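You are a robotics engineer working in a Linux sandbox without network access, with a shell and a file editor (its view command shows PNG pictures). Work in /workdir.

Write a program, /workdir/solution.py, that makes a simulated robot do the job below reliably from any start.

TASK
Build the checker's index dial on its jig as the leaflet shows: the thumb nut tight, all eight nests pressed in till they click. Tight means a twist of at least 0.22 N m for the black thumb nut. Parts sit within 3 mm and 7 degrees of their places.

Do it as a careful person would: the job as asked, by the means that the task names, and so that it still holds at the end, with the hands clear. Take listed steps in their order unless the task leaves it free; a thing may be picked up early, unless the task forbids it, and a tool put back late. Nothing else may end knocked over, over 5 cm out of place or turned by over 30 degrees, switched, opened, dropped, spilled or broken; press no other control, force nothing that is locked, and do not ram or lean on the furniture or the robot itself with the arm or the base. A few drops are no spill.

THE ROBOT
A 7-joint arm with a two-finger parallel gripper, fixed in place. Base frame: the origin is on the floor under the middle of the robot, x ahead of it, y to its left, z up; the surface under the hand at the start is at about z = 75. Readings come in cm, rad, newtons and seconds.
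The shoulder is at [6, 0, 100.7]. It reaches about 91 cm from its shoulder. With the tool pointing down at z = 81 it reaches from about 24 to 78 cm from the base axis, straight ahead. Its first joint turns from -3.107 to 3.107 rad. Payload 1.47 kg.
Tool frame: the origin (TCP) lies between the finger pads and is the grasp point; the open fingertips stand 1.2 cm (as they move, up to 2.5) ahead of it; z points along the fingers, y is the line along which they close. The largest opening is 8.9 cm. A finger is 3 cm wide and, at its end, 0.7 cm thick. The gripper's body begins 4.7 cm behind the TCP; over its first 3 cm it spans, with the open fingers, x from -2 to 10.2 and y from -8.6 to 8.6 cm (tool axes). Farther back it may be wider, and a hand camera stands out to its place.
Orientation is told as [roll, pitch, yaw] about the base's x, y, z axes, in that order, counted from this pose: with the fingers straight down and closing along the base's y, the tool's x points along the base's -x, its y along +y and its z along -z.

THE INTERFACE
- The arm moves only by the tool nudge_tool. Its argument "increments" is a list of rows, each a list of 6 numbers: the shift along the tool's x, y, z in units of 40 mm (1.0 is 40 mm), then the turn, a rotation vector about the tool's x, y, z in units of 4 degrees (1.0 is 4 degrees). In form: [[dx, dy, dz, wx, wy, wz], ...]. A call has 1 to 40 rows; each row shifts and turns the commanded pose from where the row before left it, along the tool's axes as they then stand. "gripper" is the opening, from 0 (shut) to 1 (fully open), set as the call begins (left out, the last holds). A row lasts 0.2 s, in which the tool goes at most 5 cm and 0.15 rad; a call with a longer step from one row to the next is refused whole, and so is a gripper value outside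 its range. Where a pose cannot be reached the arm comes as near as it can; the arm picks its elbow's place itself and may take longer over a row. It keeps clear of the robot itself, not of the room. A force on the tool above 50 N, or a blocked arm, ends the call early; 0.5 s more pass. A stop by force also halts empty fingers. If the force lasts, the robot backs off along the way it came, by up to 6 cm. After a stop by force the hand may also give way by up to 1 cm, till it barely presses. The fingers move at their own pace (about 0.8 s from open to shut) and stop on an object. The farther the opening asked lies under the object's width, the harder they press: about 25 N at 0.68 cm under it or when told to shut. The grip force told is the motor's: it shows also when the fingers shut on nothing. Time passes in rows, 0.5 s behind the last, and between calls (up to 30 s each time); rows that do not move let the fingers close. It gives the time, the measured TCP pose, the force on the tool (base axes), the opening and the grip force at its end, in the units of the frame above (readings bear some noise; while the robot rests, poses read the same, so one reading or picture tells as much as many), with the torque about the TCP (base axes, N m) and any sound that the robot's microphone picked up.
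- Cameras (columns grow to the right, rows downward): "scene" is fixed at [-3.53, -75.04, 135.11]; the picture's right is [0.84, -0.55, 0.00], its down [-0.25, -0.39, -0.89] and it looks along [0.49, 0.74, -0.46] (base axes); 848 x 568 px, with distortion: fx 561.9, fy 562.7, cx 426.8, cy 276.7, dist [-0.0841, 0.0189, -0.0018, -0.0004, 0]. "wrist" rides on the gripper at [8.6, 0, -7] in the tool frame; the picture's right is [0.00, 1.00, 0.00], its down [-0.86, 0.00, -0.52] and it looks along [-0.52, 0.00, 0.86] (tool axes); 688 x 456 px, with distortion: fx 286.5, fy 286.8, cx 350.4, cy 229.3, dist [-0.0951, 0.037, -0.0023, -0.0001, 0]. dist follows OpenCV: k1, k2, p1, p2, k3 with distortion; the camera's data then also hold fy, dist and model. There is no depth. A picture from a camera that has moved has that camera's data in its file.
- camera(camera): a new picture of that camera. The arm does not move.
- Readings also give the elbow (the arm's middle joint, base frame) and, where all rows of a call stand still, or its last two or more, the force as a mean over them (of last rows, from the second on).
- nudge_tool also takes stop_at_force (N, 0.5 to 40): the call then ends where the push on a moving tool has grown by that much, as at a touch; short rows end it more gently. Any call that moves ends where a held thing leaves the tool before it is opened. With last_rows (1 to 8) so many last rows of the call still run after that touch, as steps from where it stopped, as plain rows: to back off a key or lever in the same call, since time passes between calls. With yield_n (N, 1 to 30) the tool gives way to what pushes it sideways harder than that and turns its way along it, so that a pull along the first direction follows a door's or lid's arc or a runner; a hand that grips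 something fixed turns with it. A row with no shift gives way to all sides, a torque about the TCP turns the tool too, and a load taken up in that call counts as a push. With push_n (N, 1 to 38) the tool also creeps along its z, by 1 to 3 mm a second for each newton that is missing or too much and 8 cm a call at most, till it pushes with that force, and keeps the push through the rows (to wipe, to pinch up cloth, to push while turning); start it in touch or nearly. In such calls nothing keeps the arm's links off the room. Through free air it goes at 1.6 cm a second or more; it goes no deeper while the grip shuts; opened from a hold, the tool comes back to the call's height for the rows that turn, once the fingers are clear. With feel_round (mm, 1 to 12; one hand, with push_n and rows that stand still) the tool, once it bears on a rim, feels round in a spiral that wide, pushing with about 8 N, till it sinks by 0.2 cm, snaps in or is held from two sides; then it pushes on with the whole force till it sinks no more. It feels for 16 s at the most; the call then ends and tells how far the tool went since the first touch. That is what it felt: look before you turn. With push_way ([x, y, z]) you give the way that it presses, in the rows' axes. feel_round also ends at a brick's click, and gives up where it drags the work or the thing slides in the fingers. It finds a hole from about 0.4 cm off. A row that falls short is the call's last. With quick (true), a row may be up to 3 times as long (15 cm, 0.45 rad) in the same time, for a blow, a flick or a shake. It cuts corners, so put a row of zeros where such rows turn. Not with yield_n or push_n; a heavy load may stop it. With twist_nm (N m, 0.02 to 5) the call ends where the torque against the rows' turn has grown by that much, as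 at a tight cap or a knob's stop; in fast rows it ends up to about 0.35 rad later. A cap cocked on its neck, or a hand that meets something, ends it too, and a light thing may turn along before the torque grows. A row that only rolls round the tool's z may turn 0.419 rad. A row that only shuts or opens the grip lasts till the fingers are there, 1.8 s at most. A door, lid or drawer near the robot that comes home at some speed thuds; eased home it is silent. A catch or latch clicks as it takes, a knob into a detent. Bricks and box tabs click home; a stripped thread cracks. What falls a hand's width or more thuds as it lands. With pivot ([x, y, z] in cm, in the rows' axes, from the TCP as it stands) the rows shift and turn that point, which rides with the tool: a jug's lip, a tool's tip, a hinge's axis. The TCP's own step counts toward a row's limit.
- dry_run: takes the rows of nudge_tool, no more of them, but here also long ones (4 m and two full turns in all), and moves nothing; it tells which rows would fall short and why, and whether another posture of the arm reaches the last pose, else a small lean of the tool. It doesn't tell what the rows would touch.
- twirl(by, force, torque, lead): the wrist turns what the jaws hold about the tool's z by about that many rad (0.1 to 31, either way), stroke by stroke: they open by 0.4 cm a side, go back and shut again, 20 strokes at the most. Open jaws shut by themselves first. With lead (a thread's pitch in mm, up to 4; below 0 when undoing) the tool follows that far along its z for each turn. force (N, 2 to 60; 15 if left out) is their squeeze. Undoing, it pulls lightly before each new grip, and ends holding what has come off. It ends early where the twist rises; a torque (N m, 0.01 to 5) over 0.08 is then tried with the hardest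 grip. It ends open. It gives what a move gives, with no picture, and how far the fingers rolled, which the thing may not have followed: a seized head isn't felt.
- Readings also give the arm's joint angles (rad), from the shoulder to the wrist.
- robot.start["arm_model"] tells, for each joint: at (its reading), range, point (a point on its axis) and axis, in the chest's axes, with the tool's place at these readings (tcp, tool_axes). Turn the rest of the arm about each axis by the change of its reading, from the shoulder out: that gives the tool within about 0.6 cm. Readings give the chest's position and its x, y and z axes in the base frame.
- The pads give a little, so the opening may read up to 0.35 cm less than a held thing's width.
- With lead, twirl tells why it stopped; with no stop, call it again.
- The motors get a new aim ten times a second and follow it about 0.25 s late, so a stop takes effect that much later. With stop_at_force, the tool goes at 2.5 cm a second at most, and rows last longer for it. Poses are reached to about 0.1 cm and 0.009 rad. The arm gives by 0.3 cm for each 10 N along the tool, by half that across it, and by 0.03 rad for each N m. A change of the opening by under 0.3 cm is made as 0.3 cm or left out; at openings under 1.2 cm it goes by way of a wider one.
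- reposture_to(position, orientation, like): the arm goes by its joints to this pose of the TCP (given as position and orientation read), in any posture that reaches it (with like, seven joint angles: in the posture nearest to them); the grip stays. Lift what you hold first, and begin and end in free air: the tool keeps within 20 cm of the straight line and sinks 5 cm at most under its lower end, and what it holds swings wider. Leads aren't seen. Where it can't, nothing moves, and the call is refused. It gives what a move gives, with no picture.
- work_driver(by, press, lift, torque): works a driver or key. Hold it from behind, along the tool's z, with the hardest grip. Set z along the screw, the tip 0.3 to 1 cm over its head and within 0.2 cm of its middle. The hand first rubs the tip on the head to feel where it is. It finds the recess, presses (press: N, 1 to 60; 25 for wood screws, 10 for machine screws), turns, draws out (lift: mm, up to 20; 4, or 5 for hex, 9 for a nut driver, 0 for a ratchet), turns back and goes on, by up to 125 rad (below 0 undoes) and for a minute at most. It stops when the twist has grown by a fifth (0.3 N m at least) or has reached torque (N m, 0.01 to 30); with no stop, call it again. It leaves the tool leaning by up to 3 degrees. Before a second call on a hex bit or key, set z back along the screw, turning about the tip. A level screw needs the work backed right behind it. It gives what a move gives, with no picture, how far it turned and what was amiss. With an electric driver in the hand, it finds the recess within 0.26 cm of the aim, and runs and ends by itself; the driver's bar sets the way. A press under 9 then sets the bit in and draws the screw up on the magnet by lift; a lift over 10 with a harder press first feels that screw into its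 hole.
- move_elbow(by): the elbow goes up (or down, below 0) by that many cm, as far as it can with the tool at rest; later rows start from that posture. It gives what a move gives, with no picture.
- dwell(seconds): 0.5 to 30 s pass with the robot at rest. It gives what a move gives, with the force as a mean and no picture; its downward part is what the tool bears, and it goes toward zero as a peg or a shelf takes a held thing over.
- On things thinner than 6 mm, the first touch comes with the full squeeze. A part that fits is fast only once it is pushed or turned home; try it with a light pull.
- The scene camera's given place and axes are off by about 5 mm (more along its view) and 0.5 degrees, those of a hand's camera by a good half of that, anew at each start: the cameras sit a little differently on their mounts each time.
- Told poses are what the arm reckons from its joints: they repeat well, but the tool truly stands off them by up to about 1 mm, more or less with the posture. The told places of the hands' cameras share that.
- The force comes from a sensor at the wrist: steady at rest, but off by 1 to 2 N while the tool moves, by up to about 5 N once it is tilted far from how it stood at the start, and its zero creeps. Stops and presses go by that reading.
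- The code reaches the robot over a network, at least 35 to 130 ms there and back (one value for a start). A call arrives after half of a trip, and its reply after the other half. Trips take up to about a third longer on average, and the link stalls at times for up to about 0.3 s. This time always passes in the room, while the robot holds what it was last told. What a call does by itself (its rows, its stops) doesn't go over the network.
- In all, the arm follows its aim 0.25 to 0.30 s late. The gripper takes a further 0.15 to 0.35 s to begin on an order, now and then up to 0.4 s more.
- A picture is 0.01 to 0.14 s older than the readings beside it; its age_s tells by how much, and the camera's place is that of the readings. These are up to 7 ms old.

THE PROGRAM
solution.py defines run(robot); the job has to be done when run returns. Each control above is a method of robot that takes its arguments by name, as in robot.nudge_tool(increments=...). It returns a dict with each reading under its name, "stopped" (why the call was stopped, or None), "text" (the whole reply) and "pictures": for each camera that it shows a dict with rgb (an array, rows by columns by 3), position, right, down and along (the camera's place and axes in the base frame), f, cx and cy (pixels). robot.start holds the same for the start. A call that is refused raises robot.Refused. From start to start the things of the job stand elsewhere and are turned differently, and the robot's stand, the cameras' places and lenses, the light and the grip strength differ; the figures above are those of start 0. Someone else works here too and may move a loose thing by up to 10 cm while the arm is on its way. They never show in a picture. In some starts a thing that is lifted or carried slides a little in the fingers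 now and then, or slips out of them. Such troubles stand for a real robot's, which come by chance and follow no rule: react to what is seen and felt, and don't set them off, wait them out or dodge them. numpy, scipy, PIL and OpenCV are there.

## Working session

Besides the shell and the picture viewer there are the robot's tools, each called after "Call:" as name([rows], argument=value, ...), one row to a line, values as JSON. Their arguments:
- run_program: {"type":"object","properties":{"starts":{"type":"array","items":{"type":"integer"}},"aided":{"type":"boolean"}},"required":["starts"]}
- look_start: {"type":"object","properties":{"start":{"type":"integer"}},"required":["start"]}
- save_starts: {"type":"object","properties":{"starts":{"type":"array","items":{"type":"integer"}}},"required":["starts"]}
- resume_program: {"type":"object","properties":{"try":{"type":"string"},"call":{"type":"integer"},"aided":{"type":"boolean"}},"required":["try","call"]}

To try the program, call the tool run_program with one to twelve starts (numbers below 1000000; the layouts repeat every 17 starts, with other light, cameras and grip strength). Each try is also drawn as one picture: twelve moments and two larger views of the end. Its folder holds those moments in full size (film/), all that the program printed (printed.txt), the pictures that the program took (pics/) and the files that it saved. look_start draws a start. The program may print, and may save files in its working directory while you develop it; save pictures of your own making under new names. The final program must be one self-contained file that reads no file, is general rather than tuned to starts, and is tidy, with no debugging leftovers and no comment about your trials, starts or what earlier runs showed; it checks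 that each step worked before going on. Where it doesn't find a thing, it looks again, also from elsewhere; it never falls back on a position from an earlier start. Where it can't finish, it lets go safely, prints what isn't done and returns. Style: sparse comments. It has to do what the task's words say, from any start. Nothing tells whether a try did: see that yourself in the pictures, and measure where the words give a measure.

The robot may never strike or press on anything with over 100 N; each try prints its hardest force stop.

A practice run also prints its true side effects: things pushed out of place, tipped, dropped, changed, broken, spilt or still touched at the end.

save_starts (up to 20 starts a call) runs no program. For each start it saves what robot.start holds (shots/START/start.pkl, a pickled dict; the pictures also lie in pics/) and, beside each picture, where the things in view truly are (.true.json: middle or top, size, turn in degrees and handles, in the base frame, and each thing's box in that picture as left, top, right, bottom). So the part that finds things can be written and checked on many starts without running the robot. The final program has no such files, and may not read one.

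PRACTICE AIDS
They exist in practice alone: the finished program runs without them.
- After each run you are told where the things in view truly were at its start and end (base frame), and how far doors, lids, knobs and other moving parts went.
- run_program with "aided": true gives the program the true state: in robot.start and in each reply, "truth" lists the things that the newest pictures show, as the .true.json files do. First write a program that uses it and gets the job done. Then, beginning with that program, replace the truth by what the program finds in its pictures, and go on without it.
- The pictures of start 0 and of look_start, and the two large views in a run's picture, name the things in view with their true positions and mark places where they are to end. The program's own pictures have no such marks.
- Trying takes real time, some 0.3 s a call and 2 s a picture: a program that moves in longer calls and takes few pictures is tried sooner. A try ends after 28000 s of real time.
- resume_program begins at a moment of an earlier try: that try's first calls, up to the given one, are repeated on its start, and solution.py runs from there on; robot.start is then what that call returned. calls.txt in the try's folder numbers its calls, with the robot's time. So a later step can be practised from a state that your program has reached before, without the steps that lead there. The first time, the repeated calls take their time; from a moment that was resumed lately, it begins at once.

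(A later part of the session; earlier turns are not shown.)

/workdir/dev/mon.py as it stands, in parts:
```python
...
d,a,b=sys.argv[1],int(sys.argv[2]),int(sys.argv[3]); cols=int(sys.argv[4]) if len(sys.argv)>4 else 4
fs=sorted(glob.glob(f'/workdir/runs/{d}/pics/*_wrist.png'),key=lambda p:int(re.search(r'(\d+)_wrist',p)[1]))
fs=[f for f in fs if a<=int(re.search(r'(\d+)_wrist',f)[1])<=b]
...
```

View /workdir/dev/o.png

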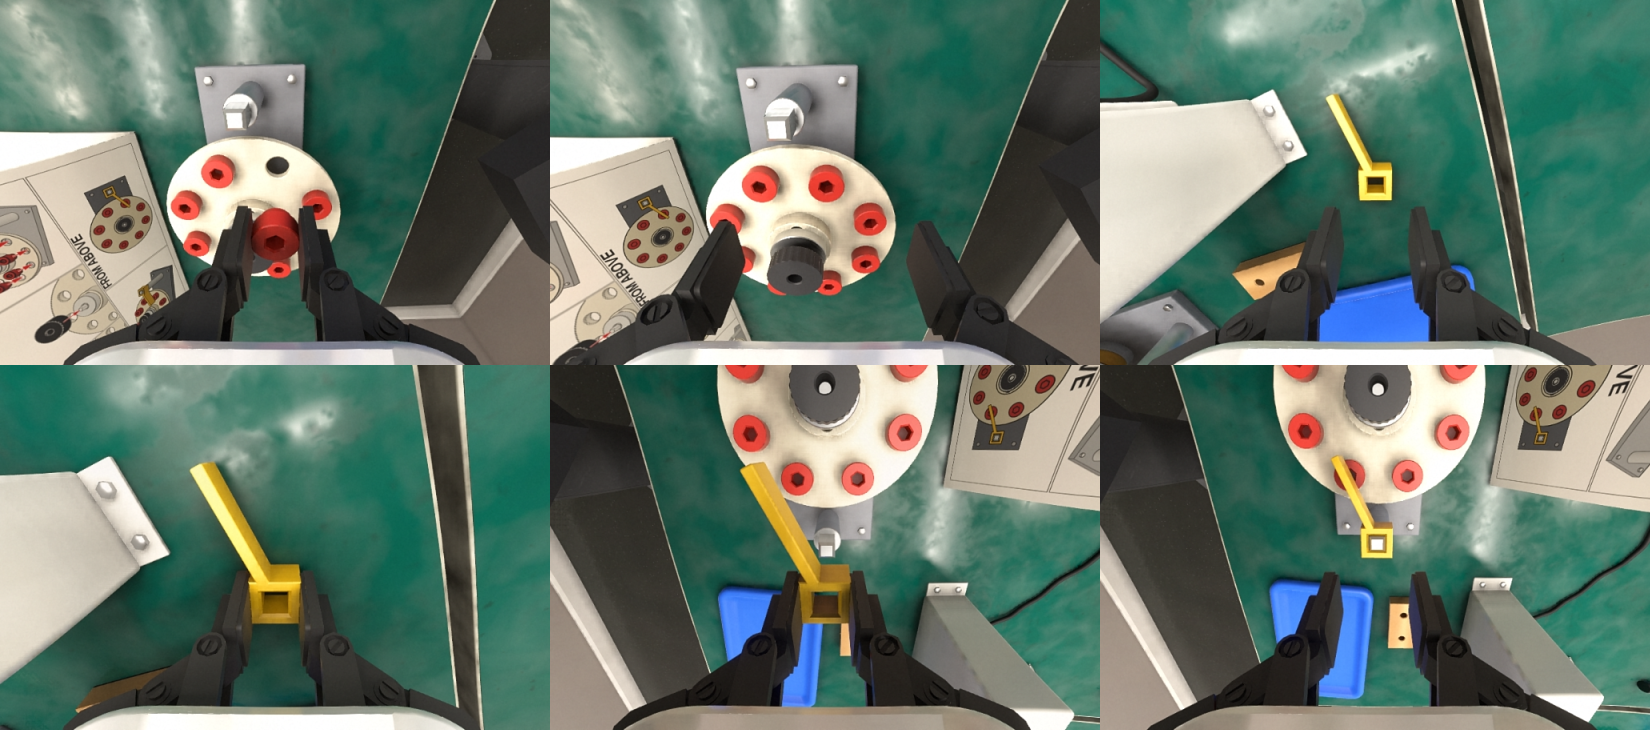

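Call:
run_program(starts=[310,311,312,313,316,40004,51237,62881,73019,84550,95123,123456])

```text
start 310: the program ran to its end; ended at 985 s after 524 calls; force stops 0; side effects: none; picture: runs/059_start310/film.png
truly, at the start (base frame, cm): bronze thrust ring middle [52.7, 39.0, 75.5], turned 31.0 degrees; dial hub middle [27.2, 56.4, 76.2], turned -108.0 degrees; index dial middle [12.4, 51.6, 76.1], turned -45.0 degrees; steel clamp ring middle [22.3, 39.7, 75.5], turned -158.0 degrees; steel dowel middle [54.2, 30.3, 77.4], turned -38.0 degrees; steel dowel middle [57.6, 27.6, 77.4], turned -38.0 degrees; yellow reject gate middle [72.2, 16.4, 76.0], turned -172.0 degrees; red nest middle [46.4, 14.9, 76.3], turned -37.0 degrees; red nest middle [50.5, 11.7, 76.3], turned -37.0 degrees; red nest middle [54.7, 8.6, 76.3], turned -37.0 degrees; red nest middle [58.8, 5.4, 76.3], turned -37.0 degrees; red nest middle [49.7, 19.2, 76.3], turned -37.0 degrees; red nest middle [53.8, 16.0, 76.3], turned -37.0 degrees; red nest middle [57.9, 12.8, 76.3], turned -37.0 degrees; red nest middle [62.1, 9.7, 76.3], turned -37.0 degrees; black thumb nut middle [20.2, 66.6, 76.1], turned -169.0 degrees
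truly, at the end (base frame, cm): index dial middle [35.9, 41.6, 81.5], turned -45.0 degrees; steel clamp ring middle [35.9, 41.6, 83.1], turned 172.0 degrees; yellow reject gate middle [41.0, 35.0, 83.7], turned -45.0 degrees; red nest middle [41.9, 44.1, 81.4], turned -7.0 degrees; red nest middle [33.5, 47.6, 81.4], turned -8.0 degrees; red nest middle [30.0, 39.2, 81.4], turned -38.0 degrees; red nest middle [38.4, 35.7, 81.4], turned -53.0 degrees; red nest middle [41.8, 39.2, 81.4], turned -38.0 degrees; red nest middle [38.4, 47.5, 81.4], turned -36.0 degrees; red nest middle [30.0, 44.1, 81.4], turned 38.0 degrees; red nest middle [33.5, 35.7, 81.4], turned 38.0 degrees; black thumb nut middle [35.9, 41.6, 84.7], turned 151.0 degrees; nest tray middle [54.2, 12.3, 75.7], turned -37.0 degrees; dowel holder middle [55.9, 28.9, 75.9], turned -38.0 degrees
The index dial is built.

start 311: the program ran to its end; ended at 1074 s after 574 calls; force stops 0; side effects: none; picture: runs/059_start311/film.png
truly, at the start (base frame, cm): bronze thrust ring middle [53.2, 2.9, 75.5], turned -17.0 degrees; dial hub middle [51.8, 30.4, 76.2], turned 172.0 degrees; index dial middle [36.1, 20.9, 76.1], turned -169.0 degrees; steel clamp ring middle [48.0, 39.0, 75.5], turned -19.0 degrees; steel dowel middle [55.6, -15.8, 77.4], turned -100.0 degrees; steel dowel middle [54.8, -20.2, 77.4], turned -100.0 degrees; yellow reject gate middle [53.3, -34.4, 76.0], turned -94.0 degrees; red nest middle [35.3, -21.6, 76.3], turned -91.0 degrees; red nest middle [35.2, -26.8, 76.3], turned -91.0 degrees; red nest middle [35.1, -32.0, 76.3], turned -91.0 degrees; red nest middle [35.0, -37.2, 76.3], turned -91.0 degrees; red nest middle [40.7, -21.7, 76.3],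 turned -91.0 degrees; red nest middle [40.6, -26.9, 76.3], turned -91.0 degrees; red nest middle [40.5, -32.1, 76.3], turned -91.0 degrees; red nest middle [40.4, -37.3, 76.3], turned -91.0 degrees; black thumb nut middle [39.6, 40.2, 76.1], turned 43.0 degrees
truly, at the end (base frame, cm): bronze thrust ring middle [44.9, -1.0, 77.5], turned -93.0 degrees; index dial middle [44.9, -1.0, 81.5], turned -90.0 degrees; steel clamp ring middle [44.9, -1.0, 83.1], turned -15.0 degrees; yellow reject gate middle [43.8, -9.2, 83.7], turned -90.0 degrees; red nest middle [50.8, -3.4, 81.4], turned -47.0 degrees; red nest middle [47.3, 4.9, 81.4], turned -46.0 degrees; red nest middle [38.9, 1.4, 81.4], turned -76.0 degrees; red nest middle [42.4, -6.9, 81.4], turned -92.0 degrees; red nest middle [47.3, -6.9, 81.4], turned -76.0 degrees; red nest middle [50.8, 1.5, 81.4], turned -95.0 degrees; red nest middle [42.4, 4.9, 81.4], turned -122.0 degrees; red nest middle [39.0, -3.5, 81.4], turned -91.0 degrees; black thumb nut middle [44.8, -1.0, 84.7], turned 5.0 degrees; nest tray middle [37.9, -29.4, 75.7], turned -91.0 degrees; dowel holder middle [55.2, -18.0, 75.9], turned -100.0 degrees
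The index dial is built.

start 312: the program ran to its end; ended at 1038 s after 549 calls; force stops 0; side effects: none; picture: runs/059_start312/film.png
truly, at the start (base frame, cm): bronze thrust ring middle [51.8, 14.0, 75.5], turned 165.0 degrees; dial hub middle [52.3, 25.9, 76.2], turned -165.0 degrees; index dial middle [35.5, 26.4, 76.1], turned -89.0 degrees; steel clamp ring middle [54.9, 44.4, 75.5], turned 152.0 degrees; steel dowel middle [53.6, -6.1, 77.4], turned -88.0 degrees; steel dowel middle [53.8, -10.5, 77.4], turned -88.0 degrees; yellow reject gate middle [61.1, -39.8, 76.0], turned 113.0 degrees; red nest middle [32.0, -20.6, 76.3], turned -79.0 degrees; red nest middle [33.0, -25.7, 76.3], turned -79.0 degrees; red nest middle [34.1, -30.8, 76.3], turned -79.0 degrees; red nest middle [35.1, -35.9, 76.3], turned -79.0 degrees; red nest middle [37.3, -19.6, 76.3], turned -79.0 degrees; red nest middle [38.3, -24.7, 76.3], turned -79.0 degrees; red nest middle [39.3, -29.8, 76.3], turned -79.0 degrees; red nest middle [40.4, -34.9, 76.3], turned -79.0 degrees; black thumb nut middle [39.7, 43.7, 76.1], turned -18.0 degrees
truly, at the end (base frame, cm): index dial middle [44.8, 4.1, 81.5], turned -89.0 degrees; steel clamp ring middle [44.8, 4.1, 83.1], turned 153.0 degrees; yellow reject gate middle [43.8, -4.2, 83.7], turned -90.0 degrees; red nest middle [50.8, 1.8, 81.4], turned -48.0 degrees; red nest middle [47.1, 10.0, 81.4], turned -43.0 degrees; red nest middle [38.8, 6.4, 81.4], turned -79.0 degrees; red nest middle [42.5, -1.9, 81.4], turned -94.0 degrees; red nest middle [47.4, -1.8, 81.4], turned -79.0 degrees; red nest middle [50.7, 6.7, 81.4], turned -93.0 degrees; red nest middle [42.2, 9.9, 81.4], turned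 5.0 degrees; red nest middle [39.0, 1.5, 81.4], turned -3.0 degrees; black thumb nut middle [44.8, 4.0, 84.7], turned -65.0 degrees; dowel holder middle [53.7, -8.3, 75.9], turned -88.0 degrees; nest tray middle [36.2, -27.8, 75.7], turned -79.0 degrees
The index dial is built.

start 313: the program ran to its end; ended at 1101 s after 612 calls; force stops 0; side effects: none; picture: runs/059_start313/film.png
truly, at the start (base frame, cm): bronze thrust ring middle [56.7, 21.7, 75.5], turned 81.0 degrees; dial hub middle [55.9, 40.3, 76.2], turned -12.0 degrees; index dial middle [41.5, 28.7, 76.1], turned -96.0 degrees; steel clamp ring middle [42.8, 47.9, 75.5], turned 148.0 degrees; steel dowel middle [56.5, -16.6, 77.4], turned -86.0 degrees; steel dowel middle [56.9, -21.0, 77.4], turned -86.0 degrees; yellow reject gate middle [55.8, -30.2, 76.0], turned 169.0 degrees; red nest middle [37.9, -13.8, 76.3], turned -94.0 degrees; red nest middle [37.6, -19.0, 76.3], turned -94.0 degrees; red nest middle [37.2, -24.2, 76.3], turned -94.0 degrees; red nest middle [36.9, -29.3, 76.3], turned -94.0 degrees; red nest middle [43.3, -14.1, 76.3], turned -94.0 degrees; red nest middle [43.0, -19.3, 76.3], turned -94.0 degrees; red nest middle [42.6, -24.5, 76.3], turned -94.0 degrees; red nest middle [42.3, -29.7, 76.3], turned -94.0 degrees; black thumb nut middle [58.2, 51.5, 76.1], turned 12.0 degrees
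truly, at the end (base frame, cm): bronze thrust ring middle [49.9, 9.0, 77.5], turned 80.0 degrees; index dial middle [49.8, 9.1, 81.5], turned -90.0 degrees; steel clamp ring middle [49.8, 9.1, 83.1], turned 148.0 degrees; yellow reject gate middle [48.7, 0.8, 83.7], turned -90.0 degrees; red nest middle [55.8, 6.6, 81.4], turned -51.0 degrees; red nest middle [43.9, 11.5, 81.4], turned -134.0 degrees; red nest middle [47.4, 3.1, 81.4], turned -95.0 degrees; red nest middle [52.3, 3.1, 81.4], turned -80.0 degrees; red nest middle [55.8, 11.5, 81.4], turned -92.0 degrees; red nest middle [47.4, 15.0, 81.4], turned -124.0 degrees; red nest middle [43.9, 6.6, 81.4], turned -125.0 degrees; black thumb nut middle [49.8, 9.0, 84.7], turned -34.0 degrees; nest tray middle [40.1, -21.7, 75.7], turned -94.0 degrees; dowel holder middle [56.7, -18.8, 75.9], turned -86.0 degrees
The index dial is built.

start 316: the program ran to its end; ended at 1110 s after 549 calls; force stops 0; side effects: none; picture: runs/059_start316/film.png
truly, at the start (base frame, cm): bronze thrust ring middle [35.8, -18.8, 75.5], turned -144.0 degrees; dial hub middle [52.6, 17.5, 76.2], turned -90.0 degrees; index dial middle [35.4, 8.9, 76.1], turned 31.0 degrees; steel clamp ring middle [47.9, 28.2, 75.5], turned -11.0 degrees; steel dowel middle [52.9, -32.5, 77.4], turned -84.0 degrees; steel dowel middle [53.4, -36.9, 77.4], turned -84.0 degrees; yellow reject gate middle [57.3, -24.1, 76.0], turned 26.0 degrees; red nest middle [37.5, -35.4, 76.3], turned -91.0 degrees; red nest middle [37.4, -40.6, 76.3], turned -91.0 degrees; red nest middle [37.3, -45.8, 76.3], turned -91.0 degrees; red nest middle [37.1, -51.0, 76.3], turned -91.0 degrees; red nest middle [42.9, -35.5,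 76.3], turned -91.0 degrees; red nest middle [42.8, -40.7, 76.3], turned -91.0 degrees; red nest middle [42.7, -45.9, 76.3], turned -91.0 degrees; red nest middle [42.5, -51.1, 76.3], turned -91.0 degrees; black thumb nut middle [32.6, 27.2, 76.1], turned 160.0 degrees
truly, at the end (base frame, cm): index dial middle [44.8, -10.9, 81.5], turned 90.0 degrees; steel clamp ring middle [44.8, -10.9, 83.1], turned -11.0 degrees; yellow reject gate middle [43.7, -19.2, 83.7], turned -89.0 degrees; red nest middle [50.7, -13.4, 81.4], turned -47.0 degrees; red nest middle [47.3, -5.0, 81.4], turned -46.0 degrees; red nest middle [38.9, -8.5, 81.4], turned -137.0 degrees; red nest middle [42.3, -16.9, 81.4], turned -94.0 degrees; red nest middle [47.2, -16.9, 81.4], turned -74.0 degrees; red nest middle [50.7, -8.5, 81.4], turned -86.0 degrees; red nest middle [42.4, -5.0, 81.4], turned -123.0 degrees; red nest middle [38.9, -13.4, 81.4], turned -93.0 degrees; black thumb nut middle [44.8, -11.0, 84.7], turned 96.0 degrees; dowel holder middle [53.1, -34.7, 75.9], turned -84.0 degrees; nest tray middle [40.0, -43.2, 75.7], turned -91.0 degrees
The index dial is built.

start 40004: the program ran to its end; ended at 1093 s after 587 calls; force stops 0; side effects: none; picture: runs/059_start40004/film.png
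truly, at the start (base frame, cm): bronze thrust ring middle [31.9, 17.1, 75.5], turned -40.0 degrees; dial hub middle [49.8, 25.1, 76.2], turned 153.0 degrees; index dial middle [34.7, 35.5, 76.1], turned -7.0 degrees; steel clamp ring middle [50.6, 50.4, 75.5], turned -71.0 degrees; steel dowel middle [54.6, -1.9, 77.4], turned -118.0 degrees; steel dowel middle [52.5, -5.8, 77.4], turned -118.0 degrees; yellow reject gate middle [67.8, -26.3, 76.0], turned 144.0 degrees; red nest middle [32.0, -11.4, 76.3], turned -90.0 degrees; red nest middle [32.1, -16.6, 76.3], turned -90.0 degrees; red nest middle [32.1, -21.8, 76.3], turned -90.0 degrees; red nest middle [32.1, -27.0, 76.3], turned -90.0 degrees; red nest middle [37.4, -11.4, 76.3], turned -90.0 degrees; red nest middle [37.5, -16.6, 76.3], turned -90.0 degrees; red nest middle [37.5, -21.8, 76.3], turned -90.0 degrees; red nest middle [37.5, -27.0, 76.3], turned -90.0 degrees; black thumb nut middle [32.4, 51.8, 76.1], turned 151.0 degrees
truly, at the end (base frame, cm): bronze thrust ring middle [44.8, 14.0, 77.5], turned -43.0 degrees; index dial middle [44.8, 14.0, 81.5], turned -90.0 degrees; steel clamp ring middle [44.8, 14.0, 83.1], turned -86.0 degrees; yellow reject gate middle [43.8, 5.8, 83.7], turned -90.0 degrees; red nest middle [50.8, 11.6, 81.4], turned -44.0 degrees; red nest middle [47.3, 20.0, 81.4], turned -44.0 degrees; red nest middle [38.9, 16.5, 81.4], turned -70.0 degrees; red nest middle [42.4, 8.1, 81.4], turned -90.0 degrees; red nest middle [47.3, 8.1, 81.4], turned -76.0 degrees; red nest middle [50.7, 16.5, 81.4], turned -86.0 degrees; red nest middle [42.4, 19.9, 81.4], turned -116.0 degrees; red nest middle [38.9, 11.6, 81.4], turned -89.0 degrees; black thumb nut middle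 [44.8, 14.0, 84.7], turned 119.0 degrees; dowel holder middle [53.5, -3.9, 75.9], turned -118.0 degrees; nest tray middle [34.8, -19.2, 75.7], turned -90.0 degrees; optical thread checker plug middle [65.2, -14.0, 84.0], turned 90.0 degrees
thrust ring on the spindle: the fingers did not close on the part
The index dial is built.

start 51237: the program ran to its end; ended at 1047 s after 537 calls; force stops 0; side effects: none; picture: runs/059_start51237/film.png
truly, at the start (base frame, cm): bronze thrust ring middle [32.7, -6.9, 75.5], turned -46.0 degrees; dial hub middle [43.4, -1.6, 76.2], turned -156.0 degrees; index dial middle [37.3, 12.0, 76.1], turned -90.0 degrees; steel clamp ring middle [50.7, 8.8, 75.5], turned -26.0 degrees; steel dowel middle [59.6, -22.7, 77.4], turned -88.0 degrees; steel dowel middle [59.8, -27.1, 77.4], turned -88.0 degrees; yellow reject gate middle [52.7, -51.5, 76.0], turned -11.0 degrees; red nest middle [35.8, -31.4, 76.3], turned -99.0 degrees; red nest middle [34.9, -36.5, 76.3], turned -99.0 degrees; red nest middle [34.1, -41.7, 76.3], turned -99.0 degrees; red nest middle [33.3, -46.8, 76.3], turned -99.0 degrees; red nest middle [41.1, -32.3, 76.3], turned -99.0 degrees; red nest middle [40.3, -37.4, 76.3], turned -99.0 degrees; red nest middle [39.4, -42.5, 76.3], turned -99.0 degrees; red nest middle [38.6, -47.7, 76.3], turned -99.0 degrees; black thumb nut middle [31.9, 29.1, 76.1], turned -84.0 degrees
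truly, at the end (base frame, cm): bronze thrust ring middle [44.8, -10.9, 77.5], turned -44.0 degrees; dial hub middle [44.8, -11.0, 79.2], turned 90.0 degrees; index dial middle [44.9, -11.0, 81.5], turned -90.0 degrees; steel clamp ring middle [44.8, -11.0, 83.1], turned -26.0 degrees; yellow reject gate middle [43.7, -19.2, 83.7], turned -90.0 degrees; red nest middle [50.8, -13.4, 81.4], turned -39.0 degrees; red nest middle [47.3, -5.0, 81.4], turned -38.0 degrees; red nest middle [38.9, -8.6, 81.4], turned -128.0 degrees; red nest middle [42.5, -16.9, 81.4], turned -83.0 degrees; red nest middle [47.4, -16.8, 81.4], turned -69.0 degrees; red nest middle [50.8, -8.5, 81.4], turned -83.0 degrees; red nest middle [42.4, -5.1, 81.4], turned -113.0 degrees; red nest middle [39.0, -13.5, 81.4], turned -112.0 degrees; black thumb nut middle [44.8, -11.0, 84.7], turned -142.0 degrees; nest tray middle [37.2, -39.5, 75.7], turned -99.0 degrees; dowel holder middle [59.7, -24.9, 75.9], turned -88.0 degrees
thumb nut tight: the fingers did not close on the part
The index dial is built.

start 62881: the program ran to its end; ended at 1111 s after 580 calls; force stops 0; side effects: none; picture: runs/059_start62881/film.png
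truly, at the start (base frame, cm): bronze thrust ring middle [33.9, 52.7, 75.5], turned -25.0 degrees; dial hub middle [32.3, 63.8, 76.2], turned -133.0 degrees; index dial middle [17.4, 56.8, 76.1], turned -49.0 degrees; steel clamp ring middle [19.4, 81.2, 75.5], turned 84.0 degrees; steel dowel middle [59.9, 29.8, 77.4], turned -45.0 degrees; steel dowel middle [63.0, 26.7, 77.4], turned -45.0 degrees; yellow reject gate middle [76.9, 25.2, 76.0], turned -157.0 degrees; red nest middle [49.5, 19.7, 76.3], turned -50.0 degrees; red nest middle [52.9, 15.7, 76.3], turned -50.0 degrees; red nest middle [56.2, 11.7, 76.3], turned -50.0 degrees; red nest middle [59.5, 7.7, 76.3], turned -50.0 degrees; red nest middle [53.7, 23.2, 76.3], turned -50.0 degrees; red nest middle [57.0, 19.2, 76.3], turned -50.0 degrees; red nest middle [60.3, 15.2, 76.3], turned -50.0 degrees; red nest middle [63.7, 11.2, 76.3], turned -50.0 degrees; black thumb nut middle [10.2, 71.8, 76.1], turned -111.0 degrees
truly, at the end (base frame, cm): bronze thrust ring middle [39.4, 45.2, 77.5], turned -26.0 degrees; index dial middle [39.5, 45.2, 81.5], turned -44.0 degrees; steel clamp ring middle [39.4, 45.2, 83.1], turned 103.0 degrees; yellow reject gate middle [44.5, 38.5, 83.7], turned -45.0 degrees; red nest middle [45.3, 47.8, 81.4], turned -4.0 degrees; red nest middle [36.9, 51.0, 81.4], turned -4.0 degrees; red nest middle [33.6, 42.6, 81.4], turned -34.0 degrees; red nest middle [42.1, 39.3, 81.4], turned -51.0 degrees; red nest middle [45.5, 42.9, 81.4], turned -35.0 degrees; red nest middle [41.8, 51.1, 81.4], turned -52.0 degrees; red nest middle [33.5, 47.5, 81.4], turned -80.0 degrees; red nest middle [37.2, 39.2, 81.4], turned 40.0 degrees; black thumb nut middle [39.5, 45.1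, 84.7], turned -154.0 degrees; nest tray middle [56.6, 15.5, 75.7], turned -50.0 degrees
The index dial is built.

start 73019: the program ran to its end; ended at 1088 s after 599 calls; force stops 0; side effects: none; picture: runs/059_start73019/film.png
truly, at the start (base frame, cm): bronze thrust ring middle [52.7, 39.0, 75.5], turned 31.0 degrees; dial hub middle [27.2, 56.4, 76.2], turned -108.0 degrees; index dial middle [12.4, 51.6, 76.1], turned -45.0 degrees; steel clamp ring middle [22.3, 39.7, 75.5], turned -158.0 degrees; steel dowel middle [54.2, 30.3, 77.4], turned -38.0 degrees; steel dowel middle [57.6, 27.6, 77.4], turned -38.0 degrees; yellow reject gate middle [72.2, 16.4, 76.0], turned -172.0 degrees; red nest middle [46.4, 14.9, 76.3], turned -37.0 degrees; red nest middle [50.5, 11.7, 76.3], turned -37.0 degrees; red nest middle [54.7, 8.6, 76.3], turned -37.0 degrees; red nest middle [58.8, 5.4, 76.3], turned -37.0 degrees; red nest middle [49.7, 19.2, 76.3], turned -37.0 degrees; red nest middle [53.8, 16.0, 76.3], turned -37.0 degrees; red nest middle [57.9, 12.8, 76.3], turned -37.0 degrees; red nest middle [62.1, 9.7, 76.3], turned -37.0 degrees; black thumb nut middle [20.2, 66.6, 76.1], turned -169.0 degrees
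truly, at the end (base frame, cm): bronze thrust ring middle [35.9, 41.6, 77.5], turned 29.0 degrees; index dial middle [35.9, 41.6, 81.5], turned -45.0 degrees; steel clamp ring middle [36.0, 41.6, 83.1], turned 171.0 degrees; yellow reject gate middle [41.0, 35.0, 83.7], turned -45.0 degrees; red nest middle [41.9, 44.1, 81.4], turned -14.0 degrees; red nest middle [33.5, 47.6, 81.4], turned -14.0 degrees; red nest middle [30.0, 39.2, 81.4], turned -39.0 degrees; red nest middle [38.4, 35.7, 81.4], turned -38.0 degrees; red nest middle [41.8, 39.2, 81.4], turned -38.0 degrees; red nest middle [38.4, 47.5, 81.4], turned -37.0 degrees; red nest middle [30.0, 44.1, 81.4], turned -68.0 degrees; red nest middle [33.5, 35.7, 81.4], turned 38.0 degrees; black thumb nut middle [35.9, 41.6, 84.7], turned 140.0 degrees; nest tray middle [54.2, 12.3, 75.7], turned -37.0 degrees; dowel holder middle [55.9, 28.9, 75.9], turned -38.0 degrees
nest 2 clicked in: the fingers did not close on the part
The index dial is built.

start 84550: the program ran to its end; ended at 1127 s after 621 calls; force stops 0; side effects: none; picture: runs/059_start84550/film.png
truly, at the start (base frame, cm): bronze thrust ring middle [52.9, -3.5, 75.5], turned -93.0 degrees; dial hub middle [29.3, 34.9, 76.2], turned -23.0 degrees; index dial middle [37.8, 17.1, 76.1], turned -79.0 degrees; steel clamp ring middle [45.2, 33.5, 75.5], turned 3.0 degrees; steel dowel middle [52.4, -21.0, 77.4], turned -85.0 degrees; steel dowel middle [52.8, -25.4, 77.4], turned -85.0 degrees; yellow reject gate middle [51.8, -40.3, 76.0], turned 29.0 degrees; red nest middle [33.4, -24.8, 76.3], turned -86.0 degrees; red nest middle [33.8, -30.0, 76.3], turned -86.0 degrees; red nest middle [34.2, -35.2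, 76.3], turned -86.0 degrees; red nest middle [34.6, -40.3, 76.3], turned -86.0 degrees; red nest middle [38.8, -24.4, 76.3], turned -86.0 degrees; red nest middle [39.2, -29.6, 76.3], turned -86.0 degrees; red nest middle [39.6, -34.8, 76.3], turned -86.0 degrees; red nest middle [40.0, -39.9, 76.3], turned -86.0 degrees; black thumb nut middle [52.8, 15.0, 76.1], turned 76.0 degrees
truly, at the end (base frame, cm): bronze thrust ring middle [44.8, -1.1, 77.5], turned -59.0 degrees; dial hub middle [44.8, -1.0, 79.2], turned -90.0 degrees; index dial middle [44.9, -1.0, 81.5], turned -90.0 degrees; steel clamp ring middle [44.9, -1.0, 83.1], turned 3.0 degrees; yellow reject gate middle [43.8, -9.2, 83.7], turned -90.0 degrees; red nest middle [50.8, -3.4, 81.4], turned -39.0 degrees; red nest middle [47.3, 4.9, 81.4], turned -39.0 degrees; red nest middle [38.9, 1.4, 81.4], turned -69.0 degrees; red nest middle [42.4, -6.9, 81.4], turned -79.0 degrees; red nest middle [47.3, -6.9, 81.4], turned -69.0 degrees; red nest middle [50.8, 1.5, 81.4], turned -84.0 degrees; red nest middle [42.4, 4.9, 81.4], turned -112.0 degrees; red nest middle [39.0, -3.5, 81.4], turned -85.0 degrees; black thumb nut middle [44.8, -1.0, 84.7], turned -53.0 degrees; dowel holder middle [52.6, -23.2, 75.9], turned -85.0 degrees; nest tray middle [36.7, -32.4, 75.7], turned -86.0 degrees
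gate on the post: the fingers did not close on the part
The index dial is built.

start 95123: the program ran to its end; ended at 1111 s after 605 calls; force stops 0; side effects: none; picture: runs/059_start95123/film.png
truly, at the start (base frame, cm): bronze thrust ring middle [23.5, 57.3, 75.5], turned -9.0 degrees; dial hub middle [-4.6, 56.6, 76.2], turned 98.0 degrees; index dial middle [9.4, 48.4, 76.1], turned 122.0 degrees; steel clamp ring middle [11.6, 68.2, 75.5], turned 17.0 degrees; steel dowel middle [52.1, 26.9, 77.4], turned -68.0 degrees; steel dowel middle [53.7, 22.9, 77.4], turned -68.0 degrees; yellow reject gate middle [50.1, 44.3, 76.0], turned -90.0 degrees; red nest middle [36.0, 16.0, 76.3], turned -42.0 degrees; red nest middle [39.9, 12.5, 76.3], turned -42.0 degrees; red nest middle [43.8, 9.0, 76.3], turned -42.0 degrees; red nest middle [47.6, 5.5, 76.3], turned -42.0 degrees; red nest middle [39.6, 20.0, 76.3], turned -42.0 degrees; red nest middle [43.5, 16.5, 76.3], turned -42.0 degrees; red nest middle [47.4, 13.0, 76.3], turned -42.0 degrees; red nest middle [51.2, 9.6, 76.3], turned -42.0 degrees; black thumb nut middle [3.5, 65.2, 76.1], turned 41.0 degrees
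truly, at the end (base frame, cm): bronze thrust ring middle [28.8, 41.5, 77.5], turned -8.0 degrees; index dial middle [28.8, 41.6, 81.5], turned 135.0 degrees; steel clamp ring middle [28.9, 41.6, 83.1], turned 17.0 degrees; yellow reject gate middle [33.9, 35.0, 83.7], turned -45.0 degrees; red nest middle [34.7, 44.1, 81.4], turned 3.0 degrees; red nest middle [26.4, 47.5, 81.4], turned 4.0 degrees; red nest middle [22.9, 39.1, 81.4], turned -85.0 degrees; red nest middle [31.3, 35.7, 81.4], turned -41.0 degrees; red nest middle [34.8, 39.2, 81.4], turned -29.0 degrees; red nest middle [31.3, 47.5, 81.4], turned -41.0 degrees; red nest middle [22.9, 44.0, 81.4], turned -71.0 degrees; red nest middle [26.4, 35.7, 81.4], turned -70.0 degrees; black thumb nut middle [28.9, 41.6, 84.7], turned -4.0 degrees; nest tray middle [43.6, 12.8, 75.7], turned -42.0 degrees; dowel holder middle [52.9, 24.9, 75.9], turned -68.0 degrees
The index dial is built.

start 123456: the program ran to its end; ended at 2061 s after 1184 calls; force stops 0; side effects: none; picture: runs/059_start123456/film.png
truly, at the start (base frame, cm): bronze thrust ring middle [46.3, 5.8, 75.5], turned -21.0 degrees; dial hub middle [29.2, -0.1, 76.2], turned 29.0 degrees; index dial middle [31.7, 14.7, 76.1], turned -96.0 degrees; steel clamp ring middle [39.8, 31.2, 75.5], turned -161.0 degrees; steel dowel middle [48.7, -29.9, 77.4], turned -90.0 degrees; steel dowel middle [48.7, -34.3, 77.4], turned -90.0 degrees; yellow reject gate middle [45.9, -42.1, 76.0], turned -173.0 degrees; red nest middle [27.8, -25.9, 76.3], turned -91.0 degrees; red nest middle [27.7, -31.1, 76.3], turned -91.0 degrees; red nest middle [27.7, -36.3, 76.3], turned -91.0 degrees; red nest middle [27.6, -41.5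, 76.3], turned -91.0 degrees; red nest middle [33.2, -25.9, 76.3], turned -91.0 degrees; red nest middle [33.1, -31.1, 76.3], turned -91.0 degrees; red nest middle [33.1, -36.3, 76.3], turned -91.0 degrees; red nest middle [33.0, -41.5, 76.3], turned -91.0 degrees; black thumb nut middle [46.0, 20.0, 76.1], turned -143.0 degrees
truly, at the end (base frame, cm): index dial middle [39.9, -6.0, 81.5], turned -90.0 degrees; steel clamp ring middle [39.9, -6.0, 83.1], turned -151.0 degrees; yellow reject gate middle [38.8, -14.2, 83.7], turned -90.0 degrees; red nest middle [45.8, -8.4, 81.4], turned -45.0 degrees; red nest middle [42.3, -0.1, 81.4], turned -45.0 degrees; red nest middle [33.9, -3.6, 81.4], turned -135.0 degrees; red nest middle [37.5, -11.9, 81.4], turned -89.0 degrees; red nest middle [42.4, -11.9, 81.4], turned -79.0 degrees; red nest middle [45.8, -3.5, 81.4], turned -90.0 degrees; red nest middle [37.4, -0.1, 81.4], turned -120.0 degrees; red nest middle [34.0, -8.5, 81.4], turned -1.0 degrees; black thumb nut middle [39.8, -6.0, 84.7], turned 166.0 degrees; nest tray middle [30.4, -33.7, 75.7], turned -91.0 degrees; dowel holder middle [48.7, -32.1, 75.9], turned -90.0 degrees; leaflet middle [62.7, 9.0, 88.3], turned -90.0 degrees
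dowel 2 in the hub: the part slipped out of the fingers
dial on the dowels: the part could not be lifted
dial on the dowels: the part slipped out of the fingers
dial on the dowels: the part slipped out of the fingers
dial on the dowels: the part slipped out of the fingers
clamp ring on the dial: the fingers did not close on the part
The index dial is built.
```

```bash
cd /workdir; cat dev/mon.py; ls runs/059_start123456; wc -l runs/059_start123456/calls.txt; sed -n 1,5p runs/059_start123456/calls.txt | cut -c1-250; ls runs/059_start123456/pics | grep png | tr '\n' ' ' | sed 's/_wrist.png//g'
```

```text
import sys,cv2,glob,re,numpy as np
d,a,b=sys.argv[1],int(sys.argv[2]),int(sys.argv[3]); cols=int(sys.argv[4]) if len(sys.argv)>4 else 4
fs=sorted(glob.glob(f'/workdir/runs/{d}/pics/*_wrist.png'),key=lambda p:int(re.search(r'(\d+)_wrist',p)[1]))
fs=[f for f in fs if a<=int(re.search(r'(\d+)_wrist',f)[1])<=b]
k=1800/cols/688; ims=[]
for f in fs:
    im=cv2.resize(cv2.imread(f),None,fx=k,fy=k,interpolation=cv2.INTER_AREA); cv2.putText(im,f.split('/')[-1][:3],(5,25),0,.9,(0,255,255),2); ims.append(im)
while len(ims)%cols: ims.append(0*ims[0])
cv2.imwrite('/workdir/dev/o.png',np.vstack([np.hstack(ims[k:k+cols]) for k in range(0,len(ims),cols)]))
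calls.txt
film
film.png
pics
printed.txt
solution.py
1184 runs/059_start123456/calls.txt
1 1.5 s reposture_to
2 3.0 s nudge_tool
3 4.3 s reposture_to
4 5.8 s nudge_tool
5 7.2 s nudge_tool
000_scene.png 000 008 013 018 022 031 035 040 045 051 060 070 089 1002 1016 1027 102 1031 1043 1057 1063 1067 1074 107 1088 1094 1099 1106 1121 1132 1136 1149 1164 1170 1174 117 1180 1195 1200 1204 1211 1226 1231 1235 1241 1247 126 133 137 144 153 165 181 204 227 236 245 262 275 284 288 291 297 302 308 317 320 334 339 342 349 355 384 405 409 415 419 422 426 430 436 439 445 455 458 467 471 476 480 484 489 494 499 503 515 524 528 533 540 548 552 556 560 565 572 584 594 607 611 615 619 629 632 636 641 648 653 661 675 684 688 692 704 707 711 716 721 729 733 742 746 752 757 761 765 769 773 777 786 790 797 803 807 814 826 833 841 845 853 860 864 867 875 889 905 909 915 921 926 930 936 955 961 965 971 986 991 995 
```

View /workdir/runs/059_start123456/film.png

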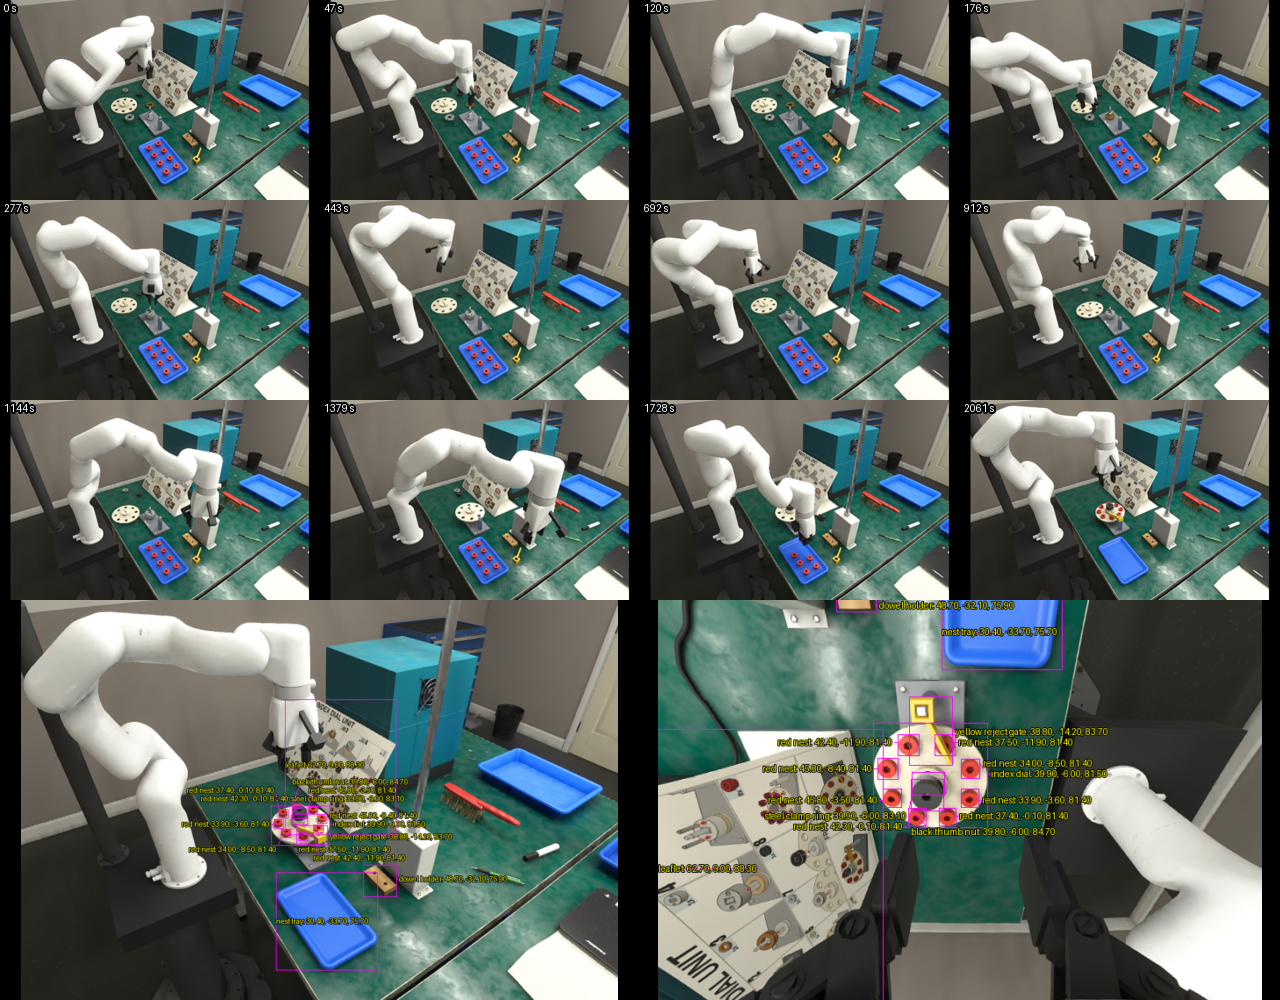

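```bash
cd /workdir && python - <<'E'
import cv2,numpy as np
ids=[153,165,181,204,227,236,245,262,275,284,288,291,297,302,308,317,320,334,339,342,349,355,384,405,409]
k=1800/5/688; ims=[]
for i in ids:
    im=cv2.resize(cv2.imread(f'runs/059_start123456/pics/{i:03d}_wrist.png'),None,fx=k,fy=k,interpolation=cv2.INTER_AREA); cv2.putText(im,str(i),(5,25),0,.9,(0,255,255),2); ims.append(im)
cv2.imwrite('dev/o.png',np.vstack([np.hstack(ims[k:k+5]) for k in range(0,25,5)]))
E
grep -n "camera" runs/059_start123456/calls.txt | awk '{printf "%s:%s ", $1, $2}' | sed 's/[0-9]*:\([0-9]*\):/\1@/g' | cut -c1-2500
```

```text
7@8.6 11@12.4 15@16.2 19@20.0 26@28.9 30@33.4 34@37.9 38@42.4 43@48.1 50@57.2 58@69.8 74@88.6 85@131.6 89@138.3 98@148.4 105@169.6 111@176.2 115@182.7 121@190.4 128@211.3 139@227.4 153@249.3 174@287.9 195@325.2 203@335.6 212@346.0 228@365.3 240@379.8 248@407.7 252@412.1 255@415.6 260@421.1 265@426.6 271@432.7 279@444.5 282@448.0 296@465.7 300@470.9 302@503.2 309@511.3 315@518.0 342@561.1 362@598.5 366@604.6 372@612.3 376@618.4 379@621.3 382@624.1 386@628.4 392@637.6 395@641.1 401@650.4 410@663.1 413@666.3 421@691.8 425@696.4 430@702.1 434@713.2 438@719.5 443@725.3 447@729.2 452@734.9 456@740.0 468@753.7 477@762.7 481@766.6 485@772.0 492@783.9 499@809.7 503@814.1 507@818.6 511@823.1 516@828.6 523@837.5 534@853.8 544@864.5 557@881.0 560@913.1 564@917.4 568@922.0 578@945.0 581@948.1 585@952.8 590@958.1 596@965.5 601@971.5 609@982.7 623@1002.2 631@1030.8 635@1034.9 639@1039.8 651@1065.3 654@1068.5 658@1073.1 662@1077.9 667@1083.3 675@1094.4 679@1098.8 688@1109.2 692@1114.3 698@1122.9 702@1147.0 706@1151.6 710@1156.4 714@1160.8 718@1165.4 722@1169.7 731@1181.8 735@1187.0 742@1195.6 747@1231.8 751@1236.6 758@1245.1 770@1270.4 777@1286.7 784@1296.5 788@1302.7 796@1313.6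 803@1323.9 807@1328.2 810@1330.9 818@1340.4 832@1361.1 847@1396.2 851@1403.0 857@1412.1 863@1423.4 868@1428.9 872@1435.5 878@1443.1 895@1613.2 901@1621.4 905@1628.2 911@1635.2 925@1659.5 930@1665.3 934@1672.0 941@1680.1 955@1704.8 966@1717.1 970@1723.6 981@1736.2 995@1761.0 1001@1768.1 1005@1774.9 1012@1783.6 1026@1808.3 1032@1817.8 1036@1825.2 1043@1833.9 1058@1859.5 1069@1876.1 1073@1882.8 1086@1898.8 1100@1923.1 1106@1932.2 1110@1939.5 1116@1947.0 1131@1977.8 1136@1985.1 1140@1991.7 1147@2001.3 1161@2026.4 1166@2032.5 1170@2039.4 1176@2046.9 1182@2058.6 
```

View /workdir/dev/o.png

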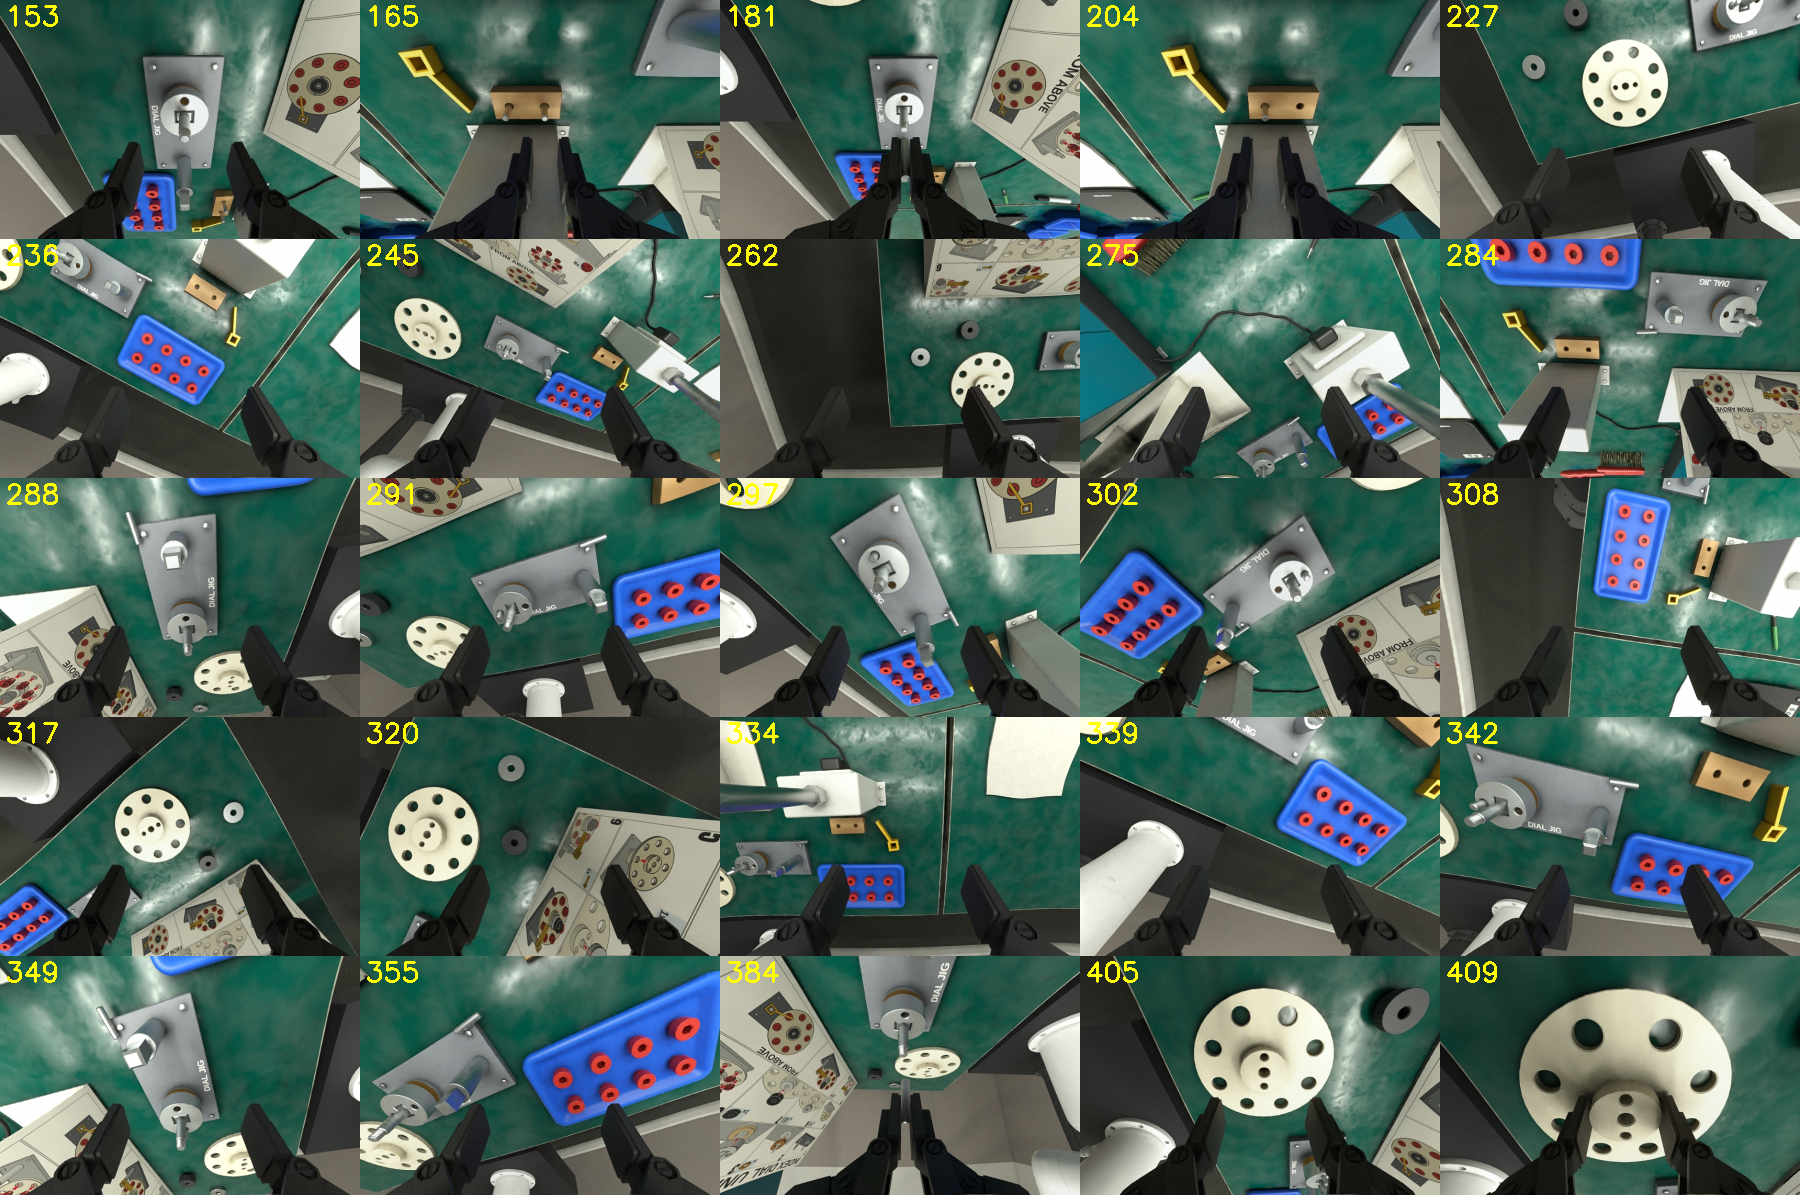

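```bash
cd /workdir && python - <<'E'
import cv2,numpy as np
ids=[409,415,419,422,476,489,524,528,533,540,548,552,556,560,565,572,629,632,636,641,648,653,661,675,684,711,721,729,733,742,746,752,786,790,797,803,807,814,826,833]
k=1800/8/688*1.1; ims=[]
for i in ids:
    im=cv2.resize(cv2.imread(f'runs/059_start123456/pics/{i:03d}_wrist.png'),None,fx=k,fy=k,interpolation=cv2.INTER_AREA); cv2.putText(im,str(i),(5,20),0,.7,(0,255,255),2); ims.append(im)
cv2.imwrite('dev/o.png',np.vstack([np.hstack(ims[k:k+8]) for k in range(0,40,8)]))
E
sed -n 360,376p runs/059_start123456/calls.txt
```

```text
360 596.8 s nudge_tool
361 598.4 s nudge_tool
362 598.5 s camera
363 599.5 s nudge_tool
364 603.3 s nudge_tool
365 604.5 s nudge_tool
366 604.6 s camera
367 606.4 s nudge_tool
368 607.9 s nudge_tool
369 609.1 s nudge_tool
370 611.1 s nudge_tool
371 612.2 s nudge_tool
372 612.3 s camera
373 614.1 s nudge_tool
374 616.3 s nudge_tool
375 618.3 s reposture_to
376 618.4 s camera
```

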